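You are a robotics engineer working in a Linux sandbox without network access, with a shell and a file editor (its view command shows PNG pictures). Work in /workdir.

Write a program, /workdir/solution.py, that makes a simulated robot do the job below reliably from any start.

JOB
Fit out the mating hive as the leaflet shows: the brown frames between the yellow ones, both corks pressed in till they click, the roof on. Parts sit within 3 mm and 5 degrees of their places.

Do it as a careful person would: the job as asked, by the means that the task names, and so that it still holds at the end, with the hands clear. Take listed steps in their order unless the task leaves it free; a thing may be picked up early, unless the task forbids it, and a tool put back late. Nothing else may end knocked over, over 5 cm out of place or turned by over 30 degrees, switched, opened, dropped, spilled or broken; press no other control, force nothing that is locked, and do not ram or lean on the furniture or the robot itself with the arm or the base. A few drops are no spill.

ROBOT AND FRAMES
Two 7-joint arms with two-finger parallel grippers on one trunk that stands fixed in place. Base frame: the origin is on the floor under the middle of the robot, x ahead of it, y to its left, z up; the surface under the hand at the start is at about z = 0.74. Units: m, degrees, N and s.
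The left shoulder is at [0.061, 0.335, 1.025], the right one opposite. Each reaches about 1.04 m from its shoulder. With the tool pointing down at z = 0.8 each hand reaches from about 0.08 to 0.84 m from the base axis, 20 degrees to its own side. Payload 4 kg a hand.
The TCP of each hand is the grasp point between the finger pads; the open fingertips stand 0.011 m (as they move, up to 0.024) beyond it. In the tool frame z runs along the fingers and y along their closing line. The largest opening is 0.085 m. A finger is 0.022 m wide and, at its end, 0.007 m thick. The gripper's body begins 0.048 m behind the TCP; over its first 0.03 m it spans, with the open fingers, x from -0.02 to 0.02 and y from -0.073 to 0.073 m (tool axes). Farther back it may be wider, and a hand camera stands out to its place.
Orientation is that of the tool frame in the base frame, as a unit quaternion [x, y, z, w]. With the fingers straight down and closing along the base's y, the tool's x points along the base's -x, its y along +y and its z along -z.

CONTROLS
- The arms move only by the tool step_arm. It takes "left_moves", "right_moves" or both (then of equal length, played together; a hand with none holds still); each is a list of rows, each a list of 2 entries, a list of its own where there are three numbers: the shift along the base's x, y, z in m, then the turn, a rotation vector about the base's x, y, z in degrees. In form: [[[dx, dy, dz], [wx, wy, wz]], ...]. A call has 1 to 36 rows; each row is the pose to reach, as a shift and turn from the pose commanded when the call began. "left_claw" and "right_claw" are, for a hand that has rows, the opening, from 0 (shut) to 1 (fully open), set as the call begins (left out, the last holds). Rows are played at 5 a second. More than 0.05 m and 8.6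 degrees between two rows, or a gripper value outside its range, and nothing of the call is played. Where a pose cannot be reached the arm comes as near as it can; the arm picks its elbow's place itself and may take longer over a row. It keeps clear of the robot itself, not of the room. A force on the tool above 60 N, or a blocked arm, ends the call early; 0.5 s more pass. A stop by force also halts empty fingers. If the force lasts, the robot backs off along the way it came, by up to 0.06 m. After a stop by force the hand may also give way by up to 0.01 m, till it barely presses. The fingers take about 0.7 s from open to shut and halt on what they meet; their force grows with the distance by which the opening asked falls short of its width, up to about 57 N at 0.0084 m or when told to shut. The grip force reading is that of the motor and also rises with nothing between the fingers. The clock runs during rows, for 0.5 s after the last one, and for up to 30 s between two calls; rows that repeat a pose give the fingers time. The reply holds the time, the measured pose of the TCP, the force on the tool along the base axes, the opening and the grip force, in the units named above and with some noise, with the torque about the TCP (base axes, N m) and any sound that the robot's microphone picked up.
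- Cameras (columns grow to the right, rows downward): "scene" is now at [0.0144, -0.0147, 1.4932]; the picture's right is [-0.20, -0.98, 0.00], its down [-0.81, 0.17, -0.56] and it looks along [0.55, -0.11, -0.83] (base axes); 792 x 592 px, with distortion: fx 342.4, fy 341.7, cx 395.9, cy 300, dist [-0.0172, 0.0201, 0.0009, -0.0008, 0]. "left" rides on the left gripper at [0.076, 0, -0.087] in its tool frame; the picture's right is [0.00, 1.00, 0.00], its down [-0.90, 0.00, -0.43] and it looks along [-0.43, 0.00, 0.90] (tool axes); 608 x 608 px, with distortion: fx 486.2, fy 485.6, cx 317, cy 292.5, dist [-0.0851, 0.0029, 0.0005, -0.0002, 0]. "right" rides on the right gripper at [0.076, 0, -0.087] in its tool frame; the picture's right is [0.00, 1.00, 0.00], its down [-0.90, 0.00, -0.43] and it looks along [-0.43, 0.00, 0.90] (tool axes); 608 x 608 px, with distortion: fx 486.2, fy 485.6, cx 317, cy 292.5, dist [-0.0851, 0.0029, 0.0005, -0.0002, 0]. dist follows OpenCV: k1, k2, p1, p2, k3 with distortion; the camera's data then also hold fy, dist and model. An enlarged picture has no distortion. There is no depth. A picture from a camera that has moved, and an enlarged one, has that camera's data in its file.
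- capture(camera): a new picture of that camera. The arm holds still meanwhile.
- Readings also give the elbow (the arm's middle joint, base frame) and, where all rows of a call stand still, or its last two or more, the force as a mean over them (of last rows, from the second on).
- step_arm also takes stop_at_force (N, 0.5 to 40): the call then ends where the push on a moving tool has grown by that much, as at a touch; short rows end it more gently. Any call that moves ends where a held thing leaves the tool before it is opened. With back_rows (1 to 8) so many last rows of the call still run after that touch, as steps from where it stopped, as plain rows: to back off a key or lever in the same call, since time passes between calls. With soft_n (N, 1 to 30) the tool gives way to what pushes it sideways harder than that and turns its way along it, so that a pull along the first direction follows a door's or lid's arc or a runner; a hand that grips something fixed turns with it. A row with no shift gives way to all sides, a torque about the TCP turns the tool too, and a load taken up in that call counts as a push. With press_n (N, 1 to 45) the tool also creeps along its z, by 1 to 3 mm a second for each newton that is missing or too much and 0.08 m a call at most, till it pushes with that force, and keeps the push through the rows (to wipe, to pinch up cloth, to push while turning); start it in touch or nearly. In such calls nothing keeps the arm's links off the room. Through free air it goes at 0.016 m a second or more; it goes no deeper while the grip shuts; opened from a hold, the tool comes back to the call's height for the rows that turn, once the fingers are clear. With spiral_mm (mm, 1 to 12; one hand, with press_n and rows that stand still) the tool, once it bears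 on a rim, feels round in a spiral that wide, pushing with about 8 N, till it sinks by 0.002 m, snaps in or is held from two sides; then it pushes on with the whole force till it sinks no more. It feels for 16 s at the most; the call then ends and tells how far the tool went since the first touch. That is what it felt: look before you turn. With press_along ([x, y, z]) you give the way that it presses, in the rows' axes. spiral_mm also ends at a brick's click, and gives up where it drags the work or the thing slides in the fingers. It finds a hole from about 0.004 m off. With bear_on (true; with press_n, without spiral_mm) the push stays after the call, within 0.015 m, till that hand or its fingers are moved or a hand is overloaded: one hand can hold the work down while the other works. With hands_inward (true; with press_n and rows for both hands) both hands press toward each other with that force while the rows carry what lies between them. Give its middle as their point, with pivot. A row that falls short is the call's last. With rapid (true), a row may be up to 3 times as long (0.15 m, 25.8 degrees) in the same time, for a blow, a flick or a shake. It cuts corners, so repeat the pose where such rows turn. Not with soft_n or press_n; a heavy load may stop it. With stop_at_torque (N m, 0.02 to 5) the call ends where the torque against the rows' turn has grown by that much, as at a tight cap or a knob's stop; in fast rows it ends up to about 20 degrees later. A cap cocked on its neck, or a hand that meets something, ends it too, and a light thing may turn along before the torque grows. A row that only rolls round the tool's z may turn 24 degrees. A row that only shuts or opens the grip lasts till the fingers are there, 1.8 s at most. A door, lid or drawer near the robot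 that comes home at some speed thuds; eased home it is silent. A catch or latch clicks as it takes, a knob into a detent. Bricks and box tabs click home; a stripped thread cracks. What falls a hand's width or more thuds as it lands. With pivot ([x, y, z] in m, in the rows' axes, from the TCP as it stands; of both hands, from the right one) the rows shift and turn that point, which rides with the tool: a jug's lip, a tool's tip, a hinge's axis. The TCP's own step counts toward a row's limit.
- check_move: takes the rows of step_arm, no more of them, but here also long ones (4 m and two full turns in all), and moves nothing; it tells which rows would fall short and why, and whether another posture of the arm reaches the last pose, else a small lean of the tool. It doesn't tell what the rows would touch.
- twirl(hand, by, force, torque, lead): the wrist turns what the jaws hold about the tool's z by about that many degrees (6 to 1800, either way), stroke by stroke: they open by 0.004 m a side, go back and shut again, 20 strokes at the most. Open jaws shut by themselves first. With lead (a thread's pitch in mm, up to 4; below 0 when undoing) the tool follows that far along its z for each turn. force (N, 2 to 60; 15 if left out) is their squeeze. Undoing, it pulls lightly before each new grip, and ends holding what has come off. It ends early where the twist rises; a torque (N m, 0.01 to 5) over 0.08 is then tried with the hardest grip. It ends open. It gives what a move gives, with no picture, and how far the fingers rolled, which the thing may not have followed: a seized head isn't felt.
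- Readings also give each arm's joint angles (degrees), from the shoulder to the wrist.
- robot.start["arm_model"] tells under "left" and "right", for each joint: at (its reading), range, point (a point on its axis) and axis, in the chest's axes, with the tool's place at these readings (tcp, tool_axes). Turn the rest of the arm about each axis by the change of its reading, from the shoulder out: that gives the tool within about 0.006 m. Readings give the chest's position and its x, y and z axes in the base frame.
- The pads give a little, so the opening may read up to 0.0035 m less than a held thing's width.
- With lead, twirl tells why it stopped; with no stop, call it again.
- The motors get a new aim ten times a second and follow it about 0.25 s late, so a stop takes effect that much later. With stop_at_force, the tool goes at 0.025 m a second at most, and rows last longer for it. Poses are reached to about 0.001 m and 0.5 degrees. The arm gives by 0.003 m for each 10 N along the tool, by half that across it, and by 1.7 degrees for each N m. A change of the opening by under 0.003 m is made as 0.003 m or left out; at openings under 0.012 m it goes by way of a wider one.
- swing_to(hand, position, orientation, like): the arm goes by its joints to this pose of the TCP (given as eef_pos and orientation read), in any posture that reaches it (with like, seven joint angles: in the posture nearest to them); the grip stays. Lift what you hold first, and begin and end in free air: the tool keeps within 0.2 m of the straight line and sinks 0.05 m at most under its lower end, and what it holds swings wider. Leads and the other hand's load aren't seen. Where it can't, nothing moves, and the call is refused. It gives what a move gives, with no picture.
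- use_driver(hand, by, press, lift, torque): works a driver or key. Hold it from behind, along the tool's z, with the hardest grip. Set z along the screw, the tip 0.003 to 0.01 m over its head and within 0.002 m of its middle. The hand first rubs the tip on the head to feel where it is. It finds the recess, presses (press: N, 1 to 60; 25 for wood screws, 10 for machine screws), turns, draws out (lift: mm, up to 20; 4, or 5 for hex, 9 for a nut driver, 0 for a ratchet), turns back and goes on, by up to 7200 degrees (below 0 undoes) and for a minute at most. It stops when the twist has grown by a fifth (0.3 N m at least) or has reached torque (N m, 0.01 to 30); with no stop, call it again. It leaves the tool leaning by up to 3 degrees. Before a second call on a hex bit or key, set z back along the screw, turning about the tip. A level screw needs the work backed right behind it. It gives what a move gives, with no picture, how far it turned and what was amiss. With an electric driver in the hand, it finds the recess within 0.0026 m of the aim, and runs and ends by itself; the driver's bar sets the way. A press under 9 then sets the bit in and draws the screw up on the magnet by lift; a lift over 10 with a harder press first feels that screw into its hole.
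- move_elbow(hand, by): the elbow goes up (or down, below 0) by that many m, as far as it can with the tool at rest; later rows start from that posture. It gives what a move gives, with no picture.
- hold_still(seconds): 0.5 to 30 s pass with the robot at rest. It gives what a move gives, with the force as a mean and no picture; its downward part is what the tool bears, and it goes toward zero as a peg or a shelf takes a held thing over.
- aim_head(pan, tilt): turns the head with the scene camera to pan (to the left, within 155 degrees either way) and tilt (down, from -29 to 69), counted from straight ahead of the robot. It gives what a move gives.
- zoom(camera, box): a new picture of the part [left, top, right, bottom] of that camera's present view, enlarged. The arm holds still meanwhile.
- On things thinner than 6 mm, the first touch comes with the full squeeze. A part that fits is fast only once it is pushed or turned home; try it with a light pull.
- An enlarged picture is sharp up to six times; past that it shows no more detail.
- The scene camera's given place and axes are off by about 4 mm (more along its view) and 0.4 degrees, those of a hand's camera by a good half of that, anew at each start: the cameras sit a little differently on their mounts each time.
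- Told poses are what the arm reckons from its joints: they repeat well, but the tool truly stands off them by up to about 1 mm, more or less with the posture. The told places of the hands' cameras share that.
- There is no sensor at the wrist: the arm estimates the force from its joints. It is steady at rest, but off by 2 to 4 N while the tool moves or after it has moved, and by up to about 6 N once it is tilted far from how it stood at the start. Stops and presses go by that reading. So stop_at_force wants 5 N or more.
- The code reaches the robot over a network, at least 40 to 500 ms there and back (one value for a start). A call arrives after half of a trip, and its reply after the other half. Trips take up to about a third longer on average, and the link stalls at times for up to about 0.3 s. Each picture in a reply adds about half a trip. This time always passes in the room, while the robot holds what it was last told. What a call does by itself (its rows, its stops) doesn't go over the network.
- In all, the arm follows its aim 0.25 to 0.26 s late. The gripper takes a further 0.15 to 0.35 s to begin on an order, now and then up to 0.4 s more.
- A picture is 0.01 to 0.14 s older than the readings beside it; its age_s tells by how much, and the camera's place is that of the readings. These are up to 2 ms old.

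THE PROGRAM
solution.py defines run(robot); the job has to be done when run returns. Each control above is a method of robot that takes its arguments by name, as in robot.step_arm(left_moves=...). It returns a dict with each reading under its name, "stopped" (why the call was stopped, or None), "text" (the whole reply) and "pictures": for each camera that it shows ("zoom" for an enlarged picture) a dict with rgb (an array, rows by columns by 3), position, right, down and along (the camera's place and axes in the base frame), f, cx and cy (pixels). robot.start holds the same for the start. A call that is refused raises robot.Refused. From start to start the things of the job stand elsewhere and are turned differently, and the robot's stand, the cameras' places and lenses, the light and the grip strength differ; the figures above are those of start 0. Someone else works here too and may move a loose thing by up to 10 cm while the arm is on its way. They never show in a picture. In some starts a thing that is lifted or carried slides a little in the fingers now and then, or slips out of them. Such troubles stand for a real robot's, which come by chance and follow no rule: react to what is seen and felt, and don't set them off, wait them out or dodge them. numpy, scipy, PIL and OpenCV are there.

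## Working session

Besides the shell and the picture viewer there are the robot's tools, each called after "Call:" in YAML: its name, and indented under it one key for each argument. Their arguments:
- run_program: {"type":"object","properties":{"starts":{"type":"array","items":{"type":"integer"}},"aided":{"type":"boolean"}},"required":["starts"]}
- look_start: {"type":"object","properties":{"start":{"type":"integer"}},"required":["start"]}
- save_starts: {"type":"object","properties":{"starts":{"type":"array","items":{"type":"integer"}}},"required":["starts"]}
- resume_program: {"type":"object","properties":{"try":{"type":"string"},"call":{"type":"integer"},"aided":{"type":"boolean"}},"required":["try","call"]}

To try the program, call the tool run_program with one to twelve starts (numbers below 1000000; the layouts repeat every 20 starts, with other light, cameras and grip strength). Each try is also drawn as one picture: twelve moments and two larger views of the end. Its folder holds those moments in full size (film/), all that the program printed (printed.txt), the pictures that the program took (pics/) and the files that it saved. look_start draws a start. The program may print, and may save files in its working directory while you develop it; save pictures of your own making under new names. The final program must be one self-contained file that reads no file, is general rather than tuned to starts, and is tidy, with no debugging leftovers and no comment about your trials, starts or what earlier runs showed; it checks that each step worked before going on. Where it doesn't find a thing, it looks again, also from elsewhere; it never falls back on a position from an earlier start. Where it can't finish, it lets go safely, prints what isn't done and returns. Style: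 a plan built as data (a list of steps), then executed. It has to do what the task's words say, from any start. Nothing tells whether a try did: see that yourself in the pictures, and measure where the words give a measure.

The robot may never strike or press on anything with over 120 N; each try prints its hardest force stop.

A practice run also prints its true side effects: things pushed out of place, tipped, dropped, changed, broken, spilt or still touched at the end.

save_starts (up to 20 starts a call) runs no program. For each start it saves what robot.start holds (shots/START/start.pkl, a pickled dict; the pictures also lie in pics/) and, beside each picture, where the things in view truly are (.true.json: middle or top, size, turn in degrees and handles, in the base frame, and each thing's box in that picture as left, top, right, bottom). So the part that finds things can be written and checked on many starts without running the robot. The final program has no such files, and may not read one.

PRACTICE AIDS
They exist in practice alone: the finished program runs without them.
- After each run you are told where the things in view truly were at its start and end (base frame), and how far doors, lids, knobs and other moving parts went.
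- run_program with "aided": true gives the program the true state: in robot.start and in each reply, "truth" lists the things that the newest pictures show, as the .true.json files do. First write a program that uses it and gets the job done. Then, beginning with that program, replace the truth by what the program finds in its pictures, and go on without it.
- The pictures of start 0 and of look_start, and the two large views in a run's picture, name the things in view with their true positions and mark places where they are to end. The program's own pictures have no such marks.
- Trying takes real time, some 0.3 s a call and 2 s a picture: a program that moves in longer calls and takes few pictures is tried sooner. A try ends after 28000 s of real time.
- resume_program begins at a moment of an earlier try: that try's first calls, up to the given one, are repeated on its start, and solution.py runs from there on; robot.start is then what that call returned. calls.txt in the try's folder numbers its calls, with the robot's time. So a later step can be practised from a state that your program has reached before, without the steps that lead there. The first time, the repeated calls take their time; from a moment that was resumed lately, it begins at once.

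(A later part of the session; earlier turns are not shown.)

```bash
cd /workdir && cat src/55_route.py
```

```text
# ---------------------------------------------------------------------------------------------
# Choosing hands, grasps and ways
# ---------------------------------------------------------------------------------------------

CARRYING_HEIGHT = TABLE + 0.15
HANDY_SPOT = np.array([0.4, 0.0])
MEETING_POINT = (0.42, 0.0, 1.04)
MEETING_TURNS = [turn("z", yaw) @ turn("y", lean) for lean in (0, -30, 30) for yaw in (0, 30, -30)]
DROPS = (2 * MM, 4 * MM, 6 * MM)
LETTING_GO = 4
SLIDE_LENGTHS, LEEWAY = (0.035, 0.07, 0.1), 0.04
STANDOFF = shift(z=-25 * MM)


@dataclass(eq=False)
class Option:
    """One hand and grasp for a part at one place.

    The hand comes down from `rise` above and goes the last bit along its fingers; in a snug place it goes straight
    up and down, and barely opens.  It treats the part as if it stood at `place @ alike`: turned so that it looks
    the same, or swivelled.
    """
    hand: Hand
    grasp: Grasp
    part: Thing
    place: np.ndarray
    alike: np.ndarray
    rise: float = 0.0
    obstacles: list = ()
    snug: bool = False
    swivel: float = 0.0
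    drop: float = 0.0

    @property
    def tool(self):
        return self.place @ self.alike @ self.grasp.tool

    @property
    def hover(self):
        return self.tool if self.snug else self.tool @ STANDOFF

    @property
    def opening(self):
        """The gap (mm) with which the fingers come or go."""
        hold = self.grasp.hold
        return hold.width + (LETTING_GO if self.snug else hold.play + 0.55 * abs(self.swivel))

    @property
    def in_hand(self):
        """The part's pose in the tool's frame once the fingers have shut."""
        return inverse(self.grasp.askew(np.clip(self.swivel, -8, 8)) @ self.grasp.tool)

    def spans(self, gap):
        """Whether shut fingers that stand so far apart have the part between them."""
        hold = self.grasp.hold
        return not hold.squeeze or -min(2.5, hold.squeeze / 2) < gap / MM - hold.width < 2.5 + min(abs(self.swivel), 12) / 2

    @cached_property
    def strain(self):
        tool = self.tool
        lean = np.degrees(np.arccos(np.clip(-tool[2, 2], -1, 1)))
        if lean > 72:
            return np.inf
        return (self.part.cost_of(self.grasp) + abs(self.swivel) / 15 + (max(lean - 15, 0) / 60) ** 2
                + max(self.hand.strain(raised(tool, height)) for height in (0, self.rise)))

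    @cached_property
    def crowding(self):
        """A cost for the lack of room round the hand; infinite where it would strike something."""
        def room(T, obstacles=self.obstacles):
            return clearance(gripper(T, self.opening), obstacles)

        def cost(tight, enough):
            return 1.5 * max(0.0, 1 - tight / enough) ** 2

        hand, itself = gripper(self.tool, self.opening), [(self.part.shape, self.place)]
        floor = TABLE + (2 if self.grasp.hold.squeeze == np.inf else -1) * MM
        if lowest(hand) < floor or lowest(hand[1:]) < TABLE + 6 * MM or clearance(hand[1:], itself) < 3 * MM:
            return np.inf
        tight = room(self.tool)
        if tight < 1 * MM and not self.snug:
            return np.inf
        above = min(room(raised(self.tool, height)) for height in (0.02, 0.05, 0.1))
        if not self.snug:
            above = min(above, *(room(raised(self.hover, height)) for height in (0.0, 0.04, 0.09)))
            if min(room(raised(self.hover, height), itself) for height in (0.015, 0.04, 0.07)) < 1 * MM:
                return np.inf
        tight = min(above, tight)
        if not self.snug or tight > 1 * MM:
            return cost(tight, 10 * MM) if tight > 1 * MM else np.inf
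        self.drop = next((drop for drop in DROPS if room(raised(self.tool, drop)) > 0), DROPS[-1])
        tight = min(above, room(raised(self.tool, self.drop)))
        return self.drop / (8 * MM) + cost(tight, 3 * MM) if tight > -1.5 * MM else np.inf


@dataclass(eq=False)
class Carry:
    """One hand and grasp for a part in free air.  It counts as crowded unless it leads onward."""
    hand: Hand
    grasp: Grasp
    strain: float = 0.0
    onward: callable = bool

    @cached_property
    def crowding(self):
        return 0.0 if self.onward(self) else np.inf


def options(part, place, hands, obstacles, grasps, rise=None, snug=False):
    """The ways to take a part from a pose or, given a rise, to put it there."""
    taking = rise is None
    rise = max(0.1, CARRYING_HEIGHT - lowest([(part.shape, place)])) if taking else rise
    found = [Option(hand, grasp, part, place, alike @ grasp.askew(swivel) if swivel else alike, rise, obstacles, snug, swivel)
             for hand, grasp, alike in itertools.product(hands, grasps, part.kind.turns)
             for swivel in (grasp.hold.swivels if taking else (0,))]
    return [option for option in found if option.strain < np.inf]


@dataclass(order=True)
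class Route:
    """How a part is taken or is held, and what is done with it next."""
    cost: float = 20.0
    first: object = field(default=None, compare=False)
    then: object = field(default=None, compare=False)


def cheapest(firsts, thens, toll, to_beat, handing_over=False):
    """The best route from one of the first options to one of the others.  Room is worked out only where it may matter."""
    firsts, thens = (sorted(some, key=lambda option: option.strain) for some in (firsts, thens))
    for first in firsts:
        for then in thens:
            cost = toll + first.strain + then.strain
            if cost >= to_beat.cost:
                break
            if handing_over:
                suits = first.hand is not then.hand and first.grasp.tool[:3, 2] @ then.grasp.tool[:3, 2] < 0.6
            else:
                suits = first.hand is then.hand and first.grasp is then.grasp
            if not suits:
                continue
            if first.crowding == np.inf:
                break
            cost += first.crowding + then.crowding
            if handing_over and cost < to_beat.cost:
                cost += awkwardness(first.hand, first.grasp, then.hand, then.grasp)
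            to_beat = min(to_beat, Route(cost, first, then))
    return to_beat


def meeting(giver, held, taker, wanted, point):
    """The strain and the pose with which one hand offers a part to the other: both lean toward it, each from its side."""
    a, b = held.tool[:3, 2], wanted.tool[:3, 2]
    halfway = unit([a + b - 0.02 * held.tool[:3, 0], a - b])
    upright = pose(rotation=Rotation.align_vectors([(0, 0, -1), (0, -giver.side, 0)], halfway)[0].as_matrix())
    offers = []
    for number, variant in enumerate(MEETING_TURNS):
        T = pose(point) @ variant @ upright @ pose(-wanted.pinch[:3, 3])
        strain = giver.strain(T @ held.tool @ STANDOFF) + taker.strain(T @ wanted.tool @ STANDOFF)
        if strain < np.inf:
            strain += sum(max(hand.strain(T @ grasp.tool @ shift(z=-back)) for back in (0, 0.08))
                          for hand, grasp in ((giver, held), (taker, wanted)))
        offers.append((strain / 2 + 0.3 * np.sqrt(number), number, T))
    return min(offers)[::2]


@lru_cache(maxsize=None)
def awkwardness(giver, held, taker, wanted):
    """A cost for passing a part from one grasp to another; infinite where the hands would touch."""
    room = min(clearance(gripper(held.tool, held.hold.width + held.hold.play * giving),
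                         gripper(wanted.tool, wanted.hold.width + wanted.hold.play * (not giving))) for giving in (0, 1))
    if room < 1 * MM:
        return np.inf
    return meeting(giver, held, taker, wanted, MEETING_POINT)[0] + max(0.0, 1 - room / (8 * MM))


def meeting_place(giver, held, taker, wanted, part, obstacles):
    """Where a part changes hands: low, and over free table if the arms allow."""
    def cost(point):
        strain, T = meeting(giver, held, taker, wanted, point)
        bodies = [(part.shape, T)] + gripper(T @ held.tool, 60) + gripper(T @ wanted.tool, 60)
        if strain == np.inf or lowest(bodies) < TABLE + 0.05 or clearance(bodies, obstacles, fine=False) < 29 * MM:
            return np.inf, T
        below = min(shape.hull_distance(apply(inverse(U), [(*point[:2], TABLE + 0.01)]))[0] for shape, U in obstacles)
        return strain + 4 * (point[2] - TABLE) + 8 * max(0.0, 0.12 - below) + np.linalg.norm(point[:2] - part.middle[:2]), T

    points = itertools.product((0.38, 0.45, 0.52), (-0.16, -0.08, 0.0, 0.08, 0.16), (0.88, 0.96, 1.04, 1.1))
    least, T = min((cost(np.array(point)) for point in points), key=lambda offer: offer[0])
    return T if least < np.inf else meeting(giver, held, taker, wanted, MEETING_POINT)[1]


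def outside(area, point):
    """How far a point lies beyond the part of the table that is in use."""
    return (area[:, :2] @ point[:2] + area[:, 2]).max()


def free_spots(part, attitude, obstacles, area):
    """Poses on the table, well apart, at which there is room for a part in an attitude; the handiest first."""
    spots = [np.array((x, y)) for x in np.arange(0.26, 0.72, 0.02) for y in np.arange(-0.5, 0.5, 0.02)
             if outside(area, (x, y)) < 0.02]
    given = []
    for spot in sorted(spots, key=lambda spot: np.linalg.norm(spot - HANDY_SPOT) + np.linalg.norm(spot - part.middle[:2]) / 2):
        T = shift(*spot, TABLE) @ attitude
        if all(np.linalg.norm(spot - other) > 0.08 for other in given):
            if clearance([(part.shape, T)], obstacles, fine=False) > 22 * MM:
                given.append(spot)
                yield T


def route(part, hands, obstacles, area):
    """The best way to bring a part to its seat: by one hand, from hand to hand, or by way of the table.

    If there is none, it is at least taken out of its spot, to be laid down in a better one.
    """
    def passes_on(carry):
        return cheapest([Carry(carry.hand, carry.grasp)], puts, 0.0, Route(5.0), handing_over=True).then

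    kind = part.kind
    puts = options(part, part.seat.pose, hands, obstacles, kind.grasps, part.seat.way_in[0][2] * MM, snug=True)
    if part.held:
        takes = [Carry(part.carrier, part.carrier.grip.grasp)]
    else:
        takes = options(part, part.pose, hands, obstacles, kind.all_grasps)
    easiest = next((take for take in sorted(takes, key=lambda take: take.strain) if take.crowding < np.inf), None)
    if easiest is None:
        return Route()
    best = cheapest(takes, puts, 0.0, Route() if part.held else Route(18.0, easiest, easiest))
    best = cheapest(takes, puts, 3.0, best, handing_over=True)
    if kind.stands and best.cost > 3.5:
        stops = []
        for yaw in range(0, kind.symmetry or 1, 45):
            for spot in itertools.islice(free_spots(part, turn("z", yaw), obstacles, area), 4):
                if cheapest(options(part, spot, hands, obstacles, kind.grasps), puts, 0.0, Route(2.5)).then:
                    stops += options(part, spot, hands, obstacles, kind.all_grasps, 0.06)
        best = cheapest(takes, stops, 3.5, best)
        best = cheapest(takes, stops, 7.0, best, handing_over=True)
    if best.cost > 7.0:
        carries = [Carry(hand, grasp, part.cost_of(grasp), passes_on) for hand in hands for grasp in kind.all_grasps]
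        best = cheapest(takes, carries, 7.0, best, handing_over=True)
    return best


@dataclass
class Slide:
    """A move of a thing over the table: a shift, and a turn about its middle."""
    thing: Thing
    along: np.ndarray
    degrees: float = 0.0

    def motion(self, share=1.0):
        middle = self.thing.middle
        return pose(middle + share * self.along) @ turn("z", share * self.degrees) @ pose(-middle)

    def best_option(self, hands, obstacles):
        """The hand and grasp that suit this slide best, or None."""
        def cost(option):
            tools = [self.motion(share) @ option.tool for share in np.linspace(0, 1, 7)]
            strain = max(option.hand.strain(T) for T in tools + [raised(tools[-1], 0.08)])
            if strain == np.inf or min(clearance(gripper(T, option.opening), obstacles) for T in tools[2::2]) < 5 * MM:
                return np.inf
            return option.strain + option.crowding + strain

        thing = self.thing
        grasps = [grasp for hold in thing.kind.drags for grasp in hold.grasps()] or thing.kind.grasps
        offers = [(cost(option), option) for option in options(thing, thing.pose, hands, obstacles, grasps)]
        least, option = min(offers, key=lambda offer: offer[0], default=(np.inf, None))
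        return option if least < np.inf else None


def slides(part, things, farthest):
    """The slides that may let a hand get at a part, each with a cost: of the part itself, or of a neighbour."""
    if part.carrier is None and part.kind.drags:
        inward = heading(HANDY_SPOT - part.middle[:2])
        for length, degrees in itertools.product((0.0,) + SLIDE_LENGTHS + (0.16,), (0, 45, -45, 90, -90, 135, -135)):
            for turned in range(-135, 181, 45) if length else (0,):
                cost = 20 * length + abs(degrees) / 90 + abs(turned) / 180
                yield cost, Slide(part, length * turn("z", inward + turned)[:3, 0], degrees)
    for thing in things:
        if thing.flat and thing.kind.holds and thing.shape.hull_distance(apply(inverse(thing.pose), part.middle[None]))[0] < 0.2:
            for length, turned in itertools.product(SLIDE_LENGTHS, (0, 25, -25, 50, -50, 75, -75, 100, -100)):
                along = length * turn("z", heading(thing.middle - part.middle) + turned)[:3, 0]
                if thing.seat or np.linalg.norm(thing.slid + along) <= farthest:
                    yield 1 + 30 * length + abs(turned) / 200, Slide(thing, along)


def make_room(part, hands, things, laden, area, farthest):
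    """The best slide after which a part has a route, with the option for making it."""
    best = Route()
    for toll, slide in sorted(slides(part, things, farthest), key=lambda offer: offer[0]):
        if best.cost < toll + 7:
            break
        thing = slide.thing
        if outside(area, thing.middle + slide.along) > max(0.02, outside(area, thing.middle)):
            continue
        rest = placed(other for other in things if thing not in other.stack)
        beside = rest + placed([part] if thing is not part else [])
        start, shape = thing.offset, laden(thing)
        end = settled(thing.shape, slide.motion() @ start)
        room = [clearance([(shape, T)], beside, fine=False) for T in [slide.motion(s) @ start for s in np.linspace(0, 1, 5)] + [end]]
        if min(room[1:]) < min(room[0], 6 * MM) - 1 * MM or not (option := slide.best_option(hands, rest)):
            continue
        thing.offset = end
        cost = route(part, hands, placed(things), area).cost + toll
        thing.offset = start
        best = min(best, Route(cost, option, slide))
    return best


def way(hand, goal, load, obstacles):
    """Stops that lead to a goal: straight up, across at a height that clears everything, and straight down."""
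    def room(T):
        bodies = gripper(T, hand.gap / MM) + [(shape, T @ offset) for shape, offset in load]
        return min(lowest(bodies) - TABLE, clearance(bodies, obstacles, fine=False))

    def lifted(T, height):
        T = raised(T, max(0.0, height - T[2, 3]))
        inward = shift(*unit(np.r_[(hand.shoulder - T[:3, 3])[:2], 0]) * 0.02)
        for _ in range(6):
            T = inward @ T if hand.strain(T) == np.inf else T
        return T

    start = hand.aim
    for margin, height in itertools.product((20 * MM, 6 * MM), np.arange(min(start[2, 3], goal[2, 3]), 1.22, 0.03)):
        first, last = lifted(start, height), lifted(goal, height)
        crossing = [first] + hand.line(first, last, 0.03, 12)
        if all(hand.reaches(T) for T in crossing[1:]) and all(room(T) > margin for T in crossing):
            return [first, last, goal]
    raise Trouble(f"no clear way for the {hand.name} hand")
```

```bash
cd /workdir && cat src/60_handling.py src/70_plan.py
```

```text
# ---------------------------------------------------------------------------------------------
# Taking, passing on and fitting parts
# ---------------------------------------------------------------------------------------------

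SIDESTEPS = ((0, 0), (0, 0), (0.8, 0), (-0.8, 0), (0, 1), (0, -1))
SLIDES = [shift(x * MM, 0, z * MM) @ turn("y", angle) for x, z, angle in
          ((0, 0, 0), (0, 5, 0), (0, 0, 7), (0, 0, -7), (5, 0, 0), (-5, 0, 0), (0, 5, 14), (0, 5, -14))]


@dataclass(eq=False)
class Seat:
    """Where a part belongs, in or on a base, and the points above it (mm) at which it is lined up.

    The part may have to be pressed till it clicks, and it may cover another one, which then has to sit right.
    """
    base: Thing
    offset: np.ndarray
    way_in: tuple
    awaits_click: bool = False
    covers: Thing = None

    @property
    def pose(self):
        return self.offset if self.base is None else self.base.pose @ self.offset

    def miss(self, part):
        """How far a part is from this seat: the distance of its middle, and the angle."""
        angle = min(apart(self.pose @ alike, part.pose)[1] for alike in part.kind.turns)
        if not part.kind.symmetry:
            angle = np.degrees(np.arccos(min(1.0, self.pose[:3, 2] @ part.pose[:3, 2])))
        return np.linalg.norm(apply(self.pose, part.shape.middle) - part.middle), angle

    def is_close_to(self, part):
        distance, angle = self.miss(part)
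        return distance < 6 * MM and angle < 8

    def is_filled_by(self, part):
        if part.kind is CORK:
            return self.is_close_to(part) and not self.awaits_click
        distance, angle = self.miss(part)
        return distance < 2.6 * MM and angle < 4


class Fitter:
    """Moves one part at a time from wherever it is to its seat."""

    def __init__(self, rig, bench):
        self.rig, self.bench = rig, bench
        self.astray = {}

    def advance(self, part):
        """Make the next move that brings a part nearer to being fitted."""
        seat = part.seat
        astray = [thing for thing, made_room_for in self.astray.items() if made_room_for.fitted]
        needed = [thing for bearer in astray + [seat.base, part] for thing in bearer.stack[::-1]]
        lost = [thing for thing in needed if thing.lost or thing.offset is None]
        busy = [hand for hand in self.rig.hands if hand.grip and hand.grip.part is not part]
        if busy:
            self.set_aside(busy[0])
        elif lost:
            self.bench.recover(lost[0])
        elif astray and not part.held and (way_back := self.way_back(astray[0])):
            self.slide(*way_back, self.astray[astray[0]])
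        elif part.carrier is None and seat.is_close_to(part):
            part.pass_to(seat.base)
            self.bench.confirm(part, [self.bench.overlook(part.middle, 0.33), self.rig.zoom(part.middle, 0.15)])
        elif seat.awaits_click and not part.held and seat.is_close_to(part):
            self.press(part)
        else:
            self.carry_on(part)

    def carry_on(self, part):
        bench, hands = self.bench, self.rig.hands
        best = route(part, hands, placed(bench.others(part)), bench.area)
        if best.then is None and part.held:
            return self.set_aside(part.carrier)
        if best.cost > 12 and not part.held:
            farthest = LEEWAY if part.kind in (BOARD, CORK, ROOF) else 0.11
            better = make_room(part, hands, bench.others(part), bench.laden, bench.area, farthest)
            if better.cost < best.cost - 2:
                return self.slide(better.first, better.then, part)
        if best.then is None:
            part.lost = True
            raise Trouble("no hand can bring it to its place")
        try:
            if not part.held:
                self.take(best.first)
            elif best.then.hand is not part.carrier:
                self.hand_over(part, best.then.hand, best.then.grasp)
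            elif best.then.snug:
                self.put(best.then, part.seat)
            else:
                self.put(best.then, Seat(None, best.then.place, ((0, 0, best.then.rise / MM), (0, 0, 15))))
        except Trouble:
            failed = (best.then if part.held else best.first).grasp
            part.failures.update([failed, failed.hold])
            raise

    def way_back(self, thing):
        """The option and the slide that bring a thing back, as far as there is room, to where it stood."""
        obstacles = placed(self.bench.others(thing))
        for short in (0.0, 0.015, 0.03):
            slide = Slide(thing, short * unit(thing.slid) - thing.slid)
            if clearance([(self.bench.laden(thing), slide.motion() @ thing.pose)], obstacles, fine=False) > 4 * MM:
                if option := slide.best_option(self.rig.hands, obstacles):
                    return option, slide

    def slide(self, option, slide, for_part):
        """Take hold of a thing, or bear on it, and draw it over the table."""
        hand, thing = option.hand, option.part
        self.close_on(option)
        try:
            goal = slide.motion() @ hand.aim
            if option.grasp.hold.squeeze:
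                hand.feel(goal, force=25)
            else:
                hand.wipe(goal)
        finally:
            thing.pass_to(None)
            thing.pose, thing.lost = settled(thing.shape, thing.pose), not thing.flat
            thing.slid = thing.slid + (thing.pose - option.place)[:3, 3]
            self.astray.pop(thing, None)
            if thing.seat is None and np.linalg.norm(thing.slid) > LEEWAY:
                self.astray[thing] = for_part
            self.let_go(option)
        if not thing.lost:
            self.inspect(thing, hand)

    def back_off(self):
        """After trouble: note what has slipped, and lift the hands clear."""
        for hand in self.rig.hands:
            if hand.grip and not hand.holding:
                self.forget(hand)
            load = placed([hand.grip.part]) if hand.grip else []
            lift = CARRYING_HEIGHT - lowest(gripper(hand.pose, hand.gap / MM) + load)
            if lift > 0:
                hand.follow(hand.line(hand.aim, raised(hand.aim, lift), 0.015))

    def forget(self, hand):
        """Note that a part has left a hand and will have to be looked for."""
        part, hand.grip = hand.grip.part, None
        part.pass_to(None)
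        part.lost = True

    def set_aside(self, hand):
        """Lay a part down gently on a free spot of the table, as it hangs in the hand."""
        part = hand.grip.part
        attitude = lying(part.shape, -part.pose[2, :3])
        attitude = pose(rotation=part.pose[:3, :3] @ attitude[:3, :3].T) @ attitude
        obstacles = placed(self.bench.others(part))
        for yaw in (0, 45, -45, 90, -90):
            for spot in free_spots(part, turn("z", yaw) @ attitude, obstacles, self.bench.area):
                tool = spot @ inverse(part.offset)
                if hand.strain(tool) < np.inf and clearance(gripper(tool, FULL_GAP / MM), obstacles) > 10 * MM:
                    self.bench.park(hand)
                    self.bench.travel(hand, raised(tool, 0.04))
                    hand.feel(raised(tool, -10 * MM))
                    option = hand.grip
                    self.forget(hand)
                    return self.let_go(option)
        raise Trouble(f"there is no room to lay the {part.name} down")

    def take(self, option):
        part = option.part
        rise, haunt = 0.04 if part.flat else option.rise, (part.carrier, part.offset)
        self.close_on(option)
        if haunt[0]:
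            part.haunts.append(haunt)
        option.hand.lift(rise)
        self.require_hold(option.hand)

    def close_on(self, option):
        """Bring a hand to a thing, looking on the way, and shut the fingers on it."""
        hand, part = option.hand, option.part
        before = self.bench.overview()
        hand.set_gap(option.opening * MM)
        self.bench.travel(hand, raised(option.hover, option.rise - 0.025))
        planned = option.place
        for near in (False, True):
            if near and hand.feel(option.hover):
                raise Trouble("the hand met something on its way down")
            view = self.rig.capture(hand.name)
            if self.bench.shows(view, part):
                self.bench.confirm(part, [view])
            if np.any(np.array(apart(planned, part.pose)) > (12 * MM, 8)):
                part.lost = part.carrier is None and not part.flat
                raise Trouble("it lies elsewhere than was thought")
            option.place = part.pose
        part.backdrop = before, part.pose
        try:
            beyond = 6 * MM if 0 < option.grasp.hold.squeeze < np.inf else 0.0
            hand.feel(option.hover @ shift(z=1 * MM), option.tool @ shift(z=beyond))
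            if (inverse(hand.pose) @ option.tool)[2, 3] > 2 * MM:
                raise Trouble("the fingers met something on their way down")
            self.pinch(option)
        except Trouble:
            hand.move(option.hover, step=0.01)
            raise

    def let_go(self, option):
        """Open the fingers a little, draw them out and lift the hand."""
        hand = option.hand
        hand.grip = None
        hand.set_gap(option.opening * MM)
        if not option.snug:
            hand.move(hand.aim @ STANDOFF, step=0.01)
        hand.lift(0.08)

    def pinch(self, option):
        hand, part = option.hand, option.part
        hand.set_gap(max(0.0, option.grasp.hold.width - option.grasp.hold.squeeze) * MM)
        if not option.spans(hand.gap):
            hand.set_gap(option.opening * MM)
            raise Trouble("the fingers did not close on it")
        hand.grip, part.carrier, part.offset = option, hand, option.in_hand

    def require_hold(self, hand):
        if not hand.holding:
            raise Trouble("it slipped out of the fingers")

    def see_held(self, part, views, bases=()):
        """Measure how a part sits in the fingers, along with what it is to go into."""
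        self.require_hold(part.carrier)
        pinch = part.carrier.grip.grasp.pinch
        guesses = [(part.pose, FINE)] + [(part.pose @ pinch @ slide @ inverse(pinch), COARSE) for slide in SLIDES]
        if self.bench.best_fit([part], views, guesses)[0] < CONVINCING:
            raise Trouble("it cannot be made out between the fingers")
        if bases:
            self.bench.confirm(bases[0], views[::-1])
            self.bench.best_fit(list(bases[::-1]) + [part], views, [(bases[-1].pose, FINE[1:])])

    def hand_over(self, part, taker, grasp):
        giver = part.carrier
        held = giver.grip.grasp
        meet = meeting_place(giver, held, taker, grasp, part, placed(self.bench.others(part)))
        self.bench.park(giver)
        self.bench.travel(giver, meet @ held.tool)
        self.see_held(part, [self.rig.capture(giver.name), self.rig.zoom(part.middle, 0.1)])
        giver.move(meet @ inverse(part.offset))
        receive = Option(taker, grasp, part, meet, np.eye(4))
        taker.set_gap(receive.opening * MM)
        self.bench.travel(taker, receive.tool @ shift(z=-0.08))
        try:
            taker.move(receive.tool @ shift(z=-0.03), step=0.02)
            self.see_held(part, [self.rig.capture(hand.name) for hand in (giver, taker)])
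            receive.place = part.pose
            if taker.feel(receive.tool @ shift(z=-0.029), receive.tool):
                raise Trouble("the hands met")
            self.require_hold(giver)
            self.pinch(receive)
        except Trouble:
            taker.move(taker.aim @ shift(z=-0.08), step=0.02)
            raise
        giver.grip = None
        giver.set_gap((held.hold.width + held.hold.play) * MM)
        giver.move(giver.aim @ shift(z=-0.07), step=0.015)
        self.bench.park(taker)
        self.require_hold(taker)

    def put(self, option, seat):
        hand, part = option.hand, option.part

        def tool(point):
            return seat.pose @ pose(np.array(point) * MM) @ option.alike @ inverse(part.offset)

        def line_up(point):
            below = seat.covers if seat.covers and point == seat.way_in[0] else seat.base
            bases = below.stack if below else []
            for _ in range(3):
                views = [self.rig.capture(hand.name), self.rig.zoom((part.middle + seat.pose[:3, 3]) / 2, 0.15)]
                self.see_held(part, views, bases)
                distance, angle = apart(hand.pose @ part.offset, tool(point) @ part.offset)
                if apart(planned, seat.pose)[0] > 15 * MM or not all(base.fitted for base in bases[:-1]):
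                    raise Trouble(f"the {bases[0].name} has shifted")
                if distance < 3 * MM and angle < 2:
                    return
                hand.move(tool(point), step=0.01)

        planned = seat.pose
        self.bench.park(hand)
        self.bench.travel(hand, tool(seat.way_in[0]))
        bottom = option.drop / MM - 0.5
        for point, following in zip(seat.way_in, seat.way_in[1:] + ((0, 0, bottom),)):
            for sidestep in SIDESTEPS:
                line_up(point)
                start, goal = (tool(np.add(p, (*sidestep, 0))) for p in (point, following))
                if not hand.feel(start, start, goal) or (hand.pose - goal)[2, 3] < (7 if seat.awaits_click else 2) * MM:
                    break
                self.require_hold(hand)
                hand.lift((start - hand.aim)[2, 3])
            else:
                raise Trouble("it does not go in")
        self.require_hold(hand)
        part.carrier = seat.base
        part.pose, part.lie = seat.pose @ option.alike, np.eye(4)
        self.let_go(option)
        self.inspect(part, hand)

    def press(self, part):
        """Push a part down with shut fingertips, harder and harder, until it clicks."""
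        def touch(hand, side, tilt):
            top = apply(part.pose, (0, 0, part.shape.high[2]))
            return pose(top) @ pointing_down(heading(top - hand.shoulder) + side, tilt) @ shift(z=-fingertip(0.0))

        def cost(stance):
            T = touch(*stance)
            return stance[0].strain(T) + abs(stance[2]) / 10 + np.hypot(*np.divide(apart(stance[0].aim, T), (0.3, 90)))

        stance = min(itertools.product(self.rig.hands, range(-120, 121, 15), (0, 10, -10, 20, -20)), key=cost)
        hand = stance[0]
        self.bench.park(hand)
        self.bench.travel(hand, raised(touch(*stance), 0.07))
        self.inspect(part, hand)
        hand.set_gap(0.0)
        hand.move(raised(touch(*stance), 12 * MM), step=0.02)
        self.rig.sounds, idle = "", hand.read("wrist_force")
        hand.feel(raised(touch(*stance), -8 * MM))
        while not self.rig.clicked and hand.force < 52 and (touch(*stance) - hand.aim)[2, 3] < 0.07:
            yielded = shift(*0.15 * MM * (hand.read("wrist_force") - idle)[:2]) @ hand.aim
            hand.follow([raised(yielded, -depth * MM) for depth in (1, 2, 2)])
        clicked = self.rig.clicked
        hand.lift((touch(*stance) - hand.aim)[2, 3] + 0.06)
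        hand.set_gap(FULL_GAP)
        self.inspect(part, hand)
        part.seat.awaits_click = not clicked and (part.pose - part.seat.pose)[2, 3] > 1.0 * MM

    def inspect(self, part, hand):
        """Measure a part that has been let go, with the camera of a hand above it and with the scene camera."""
        self.bench.confirm(part, [self.rig.capture(hand.name), self.rig.zoom(part.middle, 0.15)])


# ---------------------------------------------------------------------------------------------
# The plan
# ---------------------------------------------------------------------------------------------

MOVES_PER_STEP = 24


@dataclass(frozen=True)
class Step:
    """Fit a part in a base, at a place in the base's frame, by way of points above that place (all in mm)."""
    part: str
    base: str
    place: tuple
    way_in: tuple
    clicks: bool = False
    covers: str = None


def down(*heights):
    return tuple((0, 0, height) for height in heights)


PLAN = [
    Step("entrance gate", "hive", (-30, -72.3, 12), ((0, -8, 125), (0, 0, 43))),
    Step("queen grid", "hive", (47, 0, 12), down(130, 106)),
    Step("feeder", "hive", (78.6, 0, 12), down(120)),
    Step("float", "feeder", (0, 0, 3), down(125, 105)),
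    Step("first brown frame", "hive", (-48, 0, 20), down(120, 19)),
    Step("second brown frame", "hive", (-12, 0, 20), down(120, 19)),
    Step("first yellow frame", "hive", (-83.5, 0, 20), down(120, 19)),
    Step("second yellow frame", "hive", (23.6, 0, 20), down(120, 19)),
    Step("crown board", "hive", (0, 0, 124), down(30, 8)),
    Step("first cork", "crown board", (-79, 0, 0), down(35, 14), clicks=True),
    Step("second cork", "crown board", (79, 0, 0), down(35, 14), clicks=True),
    Step("roof", "hive", (0, 0, 114), down(55, 24), covers="crown board"),
]

KINDS = {
    "leaflet": LEAFLET, "hive": HIVE, "roof": ROOF, "frame holder": HOLDER, "crown board": BOARD, "feeder": FEEDER,
    "float": FLOAT, "entrance gate": GATE, "gate rest": REST, "first cork": CORK, "second cork": CORK, "queen grid": GRID,
    "first brown frame": BROWN_FRAME, "second brown frame": BROWN_FRAME,
    "first yellow frame": YELLOW_FRAME, "second yellow frame": YELLOW_FRAME,
}


def get_bearings(rig, bench, things):
    """Clear the view, learn how the cameras sit and find everything on the table."""
    hive, holder, grid, leaflet = (things[name] for name in ("hive", "frame holder", "queen grid", "leaflet"))
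    frames = [thing for thing in things.values() if thing.kind in (BROWN_FRAME, YELLOW_FRAME)]
    for part, offset in zip(frames + [grid], [shift(x * MM, 0, 20 * MM) for x in HOLDER_NOTCHES] + [GRID_IN_HOLDER]):
        part.carrier, part.offset = holder, offset
    for hand in rig.hands:
        hand.swing_home()
    rig.call("aim_head", pan=0, tilt=54)
    rig.scene = rig.capture("scene")
    learn_cast([rig.scene], [])
    bench.accept(leaflet, bench.search(leaflet, [rig.scene], WHOLE_TABLE).on_table(LEAFLET.lies[:1]))
    bench.locate([hive], bench.survey())
    if not hive.known:
        raise Trouble("the hive is nowhere to be seen")
    for hand in rig.hands:
        bench.calibrate(hand, hive)
    bench.calibrate_scene(hive)
    views = bench.survey()
    bench.locate([thing for thing in things.values() if thing.carrier is None and thing is not leaflet], views)
    if not holder.known:
        raise Trouble("the frame holder is nowhere to be seen")
    bench.tell_apart(frames, views)
    bench.area = ConvexHull([thing.middle[:2] for thing in bench.others(leaflet)]).equations


def persist(fitter, name, action, attempts):
    """Carry out an action; after trouble, back off and try again.  Tells whether it went through."""
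    for _ in range(attempts):
        try:
            action()
            return True
        except Trouble as trouble:
            print(f"{name}: {trouble}")
            with suppress(Trouble):
                fitter.back_off()
    return False


def run(robot):
    rig = Rig(robot)
    things = {name: Thing(name, kind) for name, kind in KINDS.items()}
    bench = Bench(rig, list(things.values()))
    fitter = Fitter(rig, bench)
    for step in PLAN:
        part = things[step.part]
        part.seat = Seat(things[step.base], pose(np.array(step.place) * MM), step.way_in, step.clicks, things.get(step.covers))
        part.haunts.append((part.seat.base, part.seat.offset))

    def open_steps():
        return [step for step in PLAN if not things[step.part].fitted]

    moves = Counter()
    if persist(fitter, "looking round", lambda: get_bearings(rig, bench, things), 3):
        while open_steps() and moves[step := open_steps()[0]] < MOVES_PER_STEP:
            moves[step] += 1
            persist(fitter, step.part, lambda: fitter.advance(things[step.part]), 1)
    for hand in rig.hands:
        persist(fitter, "letting go", lambda: hand.grip and fitter.set_aside(hand), 3)
    persist(fitter, "clearing the hands", bench.park, 3)
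    print("Not done: " + ", ".join(step.part for step in open_steps()) if open_steps() else "The hive is fitted out.")
```

```bash
cd /workdir && cat src/30_vision.py
```

```text
# ---------------------------------------------------------------------------------------------
# Pictures and the edges that a model should show in them
# ---------------------------------------------------------------------------------------------

class View:
    """One picture with the place of its camera."""

    def __init__(self, camera, picture, mount):
        self.camera = camera
        self.mount = mount
        axes = np.column_stack([picture[k] for k in ("right", "down", "along")])
        self.told = pose(picture["position"], Rotation.from_matrix(axes).as_matrix())
        self.nudge = np.eye(4)
        self.focal = np.array([picture["f"], picture.get("fy", picture["f"])], float)
        self.centre = np.array([picture["cx"], picture["cy"]], float)
        self.dist = np.array(picture.get("dist", np.zeros(5)), float)
        self.rgb = cv2.GaussianBlur(np.asarray(picture["rgb"], np.float32), (0, 0), 0.7)
        self.size = np.array(self.rgb.shape[1::-1])
        self.blockers = []

    @property
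    def pose(self):
        return self.told @ self.mount.error @ self.nudge

    def pixels(self, local):
        """Pixels of points that are given in the camera's frame."""
        depth = np.maximum(local[..., 2], 1e-3)
        x, y = np.clip(local[..., 0] / depth, -1.6, 1.6), np.clip(local[..., 1] / depth, -1.6, 1.6)
        k1, k2, p1, p2, k3 = self.dist
        r2 = x * x + y * y
        radial = 1 + r2 * (k1 + r2 * (k2 + r2 * k3))
        u = x * radial + 2 * p1 * x * y + p2 * (r2 + 2 * x * x)
        v = y * radial + p1 * (r2 + 2 * y * y) + 2 * p2 * x * y
        return np.stack([u, v], -1) * self.focal + self.centre

    def project(self, points):
        return self.pixels(apply(inverse(self.pose), points))

    def inside(self, pixels, margin=0):
        return np.all((pixels >= margin) & (pixels <= self.size - 1 - margin), axis=-1)

    def colours(self, pixels):
        return cv2.remap(self.rgb, pixels.astype(np.float32), None, cv2.INTER_LINEAR, borderMode=cv2.BORDER_REPLICATE)

    def tint(self, rgb):
        return tint(rgb) - self.mount.cast


@dataclass
class Mount:
    """What has been learnt about one camera: how it truly sits, and its colour cast."""
    error: np.ndarray = field(default_factory=lambda: np.eye(4))
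    cast: np.ndarray = field(default_factory=lambda: np.zeros(2))


def tint(rgb):
    """Colour without brightness: the logarithms of red and of blue over green."""
    log = np.log(rgb + 6.0)
    return np.stack([log[..., 0] - log[..., 1], log[..., 2] - log[..., 1]], -1)


def likeness(tints, paint):
    """How well tints suit a paint (given by its number), from 0 to 1."""
    dull, vivid = PAINT_TINTS[paint, 0], PAINT_TINTS[paint, 1]
    span = vivid - dull
    share = np.clip(((tints - dull) * span).sum(-1) / (span * span).sum(-1), 0, 1)
    miss = tints - dull - share[..., None] * span
    return np.exp(-0.5 * (miss * miss).sum(-1) / PAINT_SPREAD[paint] ** 2)


def cast_rays(camera, rays, bodies):
    """First hits of rays (camera frame, z = 1) on (shape, pose) pairs: depth, body, paint, normal."""
    depth = np.full(len(rays), np.inf)
    body, paint, normal = np.full(len(rays), -1), np.zeros(len(rays), int), np.zeros((len(rays), 3))
    if len(rays) == 0:
        return depth, body, paint, normal
    low, high = rays[:, :2].min(0), rays[:, :2].max(0)
    for number, (shape, T) in enumerate(bodies):
        local = inverse(camera) @ T
        middle = apply(local, shape.middle)
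        if middle[2] > 1.5 * shape.radius:
            half = 2.0 * shape.radius / (middle[2] - shape.radius)
            if np.any(middle[:2] / middle[2] + half < low) or np.any(middle[:2] / middle[2] - half > high):
                continue
        for solid in shape.solids:
            corners = apply(local, solid.corners)
            if corners[:, 2].max() < 0.005:
                continue
            pick = np.arange(len(rays))
            if corners[:, 2].min() > 0.005:
                flat = corners[:, :2] / corners[:, 2:]
                (u0, v0), (u1, v1) = flat.min(0), flat.max(0)
                pick = np.flatnonzero((rays[:, 0] >= u0) & (rays[:, 0] <= u1) & (rays[:, 1] >= v0) & (rays[:, 1] <= v1))
            if len(pick) == 0:
                continue
            normals = solid.planes[:, :3] @ local[:3, :3].T
            slope = rays[pick] @ normals.T
            slope[np.abs(slope) < 1e-12] = 1e-12
            at = (normals @ local[:3, 3] - solid.planes[:, 3]) / slope
            enter = np.where(slope < 0, at, -np.inf)
            first = enter.max(1)
            hit = (first < np.where(slope > 0, at, np.inf).min(1)) & (first > 0.005) & (first < depth[pick])
            where = pick[hit]
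            depth[where], body[where], paint[where] = first[hit], number, PAINTS.index(solid.paint)
            normal[where] = normals[enter[hit].argmax(1)]
    return depth, body, paint, normal


@dataclass
class Outline:
    """Points on the edges of a shape that a camera sees, with the paints on either side."""
    points: np.ndarray
    tangents: np.ndarray
    paints: np.ndarray
    weights: np.ndarray
    edge: np.ndarray


def outline(shape, T, camera, others, spacing, gap, keep=None):
    """Visible edge points; spacing and the gap at which both sides are probed are angles (radians)."""
    eye = apply(inverse(T), camera[:3, 3])
    start, end, first, second = shape.edges.transpose(1, 0, 2)
    toward = eye - (start + end) / 2
    facing = np.stack([(toward * first).sum(1), (toward * second).sum(1)]) > 0
    sharp = (first * second).sum(1) < 0.9
    seen_length = np.linalg.norm(np.cross(end - start, unit(toward)), axis=1) / np.linalg.norm(toward, axis=1)
    count = np.minimum(np.floor(seen_length / spacing + 0.6), 120).astype(int)
    count *= (facing[0] != facing[1]) | (facing[0] & sharp)
    edge = np.repeat(np.arange(len(count)), count)
    share = (np.arange(len(edge)) - np.repeat(np.cumsum(count) - count, count) + 0.5) / count[edge]
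    points = start[edge] + share[:, None] * (end - start)[edge]
    tangents = unit(end - start)[edge]
    to_camera = inverse(camera) @ T
    local = apply(to_camera, points)
    ok = local[:, 2] > 0.02
    if keep is not None:
        ok &= keep(local)
    edge, points, tangents, local = edge[ok], points[ok], tangents[ok], local[ok]

    across = unit(np.cross(tangents, points - eye))
    reach = np.linalg.norm(local, axis=1)
    probe = across @ to_camera[:3, :3].T * (gap * reach)[:, None]
    rays = np.stack([local - probe, local + probe, local])
    rays /= rays[..., 2:]
    depth, body, paint, normal = (a.reshape(3, len(edge), *a.shape[1:])
                                  for a in cast_rays(camera, rays.reshape(-1, 3), [(shape, T)] + list(others)))
    open_to_view = depth[2] > local[:, 2] - 0.4 * MM
    depth, body, paint, normal = np.minimum(depth[:2], 99.0), body[:2], paint[:2], normal[:2]
    flush = 0.3 * MM + 1.3 * gap * reach * ~sharp[edge]
    adjoins = (body >= 0) & (np.abs(((rays[:2] * depth[..., None] - local) * normal).sum(2)) < flush)
    visible = open_to_view & np.any(adjoins & (body == 0), axis=0) & np.all(adjoins | (depth > local[:, 2]), axis=0)
    step = ~np.all(adjoins, axis=0)
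    fold = (normal[0] * normal[1]).sum(1) < 0.9
    painted = paint[0] != paint[1]
    ok = visible & (step | fold | painted)
    weights = np.where(painted, 1.0, 0.6)

    bisector = first[edge] + second[edge]
    outward = across * np.sign((across * bisector).sum(1))[:, None]
    outward = np.where(np.all(facing[:, edge], axis=0)[:, None], unit(bisector), outward)
    inset = outward - bisector / (1 + (first * second).sum(1)[edge, None])
    points = points + inset * (shape.rounded * sharp)[edge, None]
    return Outline(points[ok], tangents[ok], paint.T[ok], weights[ok], edge[ok])


class Match:
    """The outline of one thing in one view, and the picture's edges that may belong to it."""
    CHOICES = 4

    def __init__(self, thing, view, others, reach):
        self.thing, self.view = thing, view
        camera, focal = view.pose, view.focal[0]
        line = outline(thing.shape, thing.pose, camera, list(others) + view.blockers, 7 / focal, 1.5 / focal,
                       keep=lambda local: view.inside(view.pixels(local), 4))
        self.line = line
        self.count = len(line.points)
        if self.count == 0:
            return
        local = apply(inverse(camera) @ thing.pose, line.points)
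        self.scale = focal / local[:, 2]
        self.start = view.pixels(local)
        along = unit(view.project(apply(thing.pose, line.points + line.tangents * 0.2 * MM)) - self.start)
        self.normal = np.stack([along[:, 1], -along[:, 0]], 1)
        width = int(np.clip(reach * np.median(self.scale), 4, 40)) + 3
        steps = np.arange(-width, width + 1.0)
        profile = self.start[:, None] + steps[:, None] * self.normal[:, None]
        strips = [view.colours(profile + k * along[:, None]) for k in (-3, -1.5, 0, 1.5, 3)]
        colour = np.mean(strips, axis=0)
        light = colour[:, 1:-1].mean(2) + 15
        slope = np.linalg.norm(colour[:, 2:] - colour[:, :-2], axis=2)
        crosswise = np.linalg.norm(strips[3] + strips[4] - strips[0] - strips[1], axis=2)[:, 1:-1] / 4.5
        left, mid, right = slope[:, 1:-3], slope[:, 2:-2], slope[:, 3:-1]
        strength = np.maximum(mid - crosswise[:, 2:-2], 0) / light[:, 2:-2]
        quality = strength ** 2 / (strength ** 2 + 0.09 ** 2) * (1 + 0.25 * np.minimum(strength, 1)) / 1.25
        tints = view.tint(colour)
        for side, seen in ((0, tints[:, :-6]), (1, tints[:, 6:])):
            quality = quality * (0.25 + 0.75 * likeness(seen, line.paints[:, side, None]))
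        quality[(mid < left) | (mid <= right)] = 0
        peak = steps[3:-3] + 0.5 * (right - left) / np.maximum(2 * mid - left - right, 1e-6)
        best = np.argsort(-quality, axis=1)[:, :self.CHOICES]
        self.quality = np.take_along_axis(quality, best, 1)
        self.offsets = np.where(self.quality > 0, np.take_along_axis(peak, best, 1), 0.0)

    def misses(self):
        """From each point as it now projects to each of its candidate edges, in pixels."""
        now = self.view.project(apply(self.thing.pose, self.line.points))
        return self.offsets - ((now - self.start) * self.normal).sum(1)[:, None]

    def pull(self, tolerance):
        """Each point's likeliest miss (pixels) and its weight, for a tolerance in m."""
        misses = self.misses()
        spread = np.hypot(tolerance * self.scale, 0.7)
        belief = self.quality * np.exp(-0.5 * (misses / spread[:, None]) ** 2)
        best = belief.argmax(1)[:, None]
        weight = np.take_along_axis(belief, best, 1)[:, 0] * self.line.weights
        return np.take_along_axis(misses, best, 1)[:, 0], weight, spread

    def slopes(self):
        """Change of the points' pixels along their normals with a twist of the thing and of the camera."""
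        to_camera = inverse(self.view.pose) @ self.thing.pose
        local = apply(to_camera, self.line.points)
        here = self.view.pixels(local)
        grad = np.stack([((self.view.pixels(local + 1e-5 * e) - here) * self.normal).sum(1) for e in np.eye(3)], 1) / 1e-5
        own = grad @ to_camera[:3, :3]
        return np.hstack([own, np.cross(self.line.points, own)]), -np.hstack([grad, np.cross(local, grad)])


class Unknown:
    """A pose to be estimated: an attribute of some object, with what is believed about it beforehand.

    The spreads (three in mm, three in degrees) hold in the given frame, which rides with the pose.
    """

    def __init__(self, owner, attribute, spread, frame=None, expected=None):
        self.owner, self.attribute = owner, attribute
        self.expected = self.value.copy() if expected is None else expected
        carry = np.eye(6) if frame is None else adjoint(inverse(frame))
        self.root = carry / np.r_[np.array(spread[:3]) * MM, np.radians(spread[3:])][:, None]

    @property
    def value(self):
        return getattr(self.owner, self.attribute)

    def move(self, six):
        setattr(self.owner, self.attribute, self.value @ untwist(six))


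def adjust(matches, unknowns, tolerance, rounds=4):
    """Move the unknown poses so that the outlines fall on the edges found (robust least squares)."""
    column = {(id(u.owner), u.attribute): 6 * i for i, u in enumerate(unknowns)}
    size = 6 * len(unknowns)
    for _ in range(rounds):
        normal, right = np.zeros((size, size)), np.zeros(size)
        for i, u in enumerate(unknowns):
            block = slice(6 * i, 6 * i + 6)
            normal[block, block] = u.root.T @ u.root
            right[block] = -normal[block, block] @ twist(inverse(u.expected) @ u.value)
        for match in matches:
            miss, weight, spread = match.pull(tolerance)
            of_thing, of_camera = match.slopes()
            rows = np.zeros((match.count, size))
            slopes = {(id(match.view), "nudge"): of_camera, (id(match.view.mount), "error"): of_camera}
            for bearer in match.thing.stack:
                slopes[id(bearer), "offset"] = of_thing @ adjoint(inverse(match.thing.pose) @ bearer.pose)
            for key, slope in slopes.items():
                if key in column:
                    rows[:, column[key]:column[key] + 6] = slope
            weight = weight / (4 * spread ** 2)
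            normal += rows.T @ (rows * weight[:, None])
            right += rows.T @ (miss * weight)
        change = np.linalg.solve(normal, right)
        for i, u in enumerate(unknowns):
            u.move(change[6 * i:6 * i + 6])


def fit(things, views, unknowns, others=(), tolerances=(2.0, 1.0, 0.5, 0.3)):
    """Fit things to views with ever smaller tolerances (mm).  Gives the last matches."""
    for tolerance in tolerances:
        matches = [Match(thing, view, [(o.shape, o.pose) for o in list(things) + list(others) if o is not thing],
                         3 * tolerance * MM) for thing in things for view in views]
        matches = [m for m in matches if m.count]
        adjust(matches, unknowns, tolerance * MM)
    return matches


def agreement(matches, tolerance=0.5):
    """The share of the expected outline that the pictures bear out, and how many points it has."""
    total = sum(m.line.weights.sum() for m in matches)
    found = sum(m.pull(tolerance * MM)[1].sum() for m in matches)
    return found / max(total, 1e-9), sum(m.count for m in matches)
```

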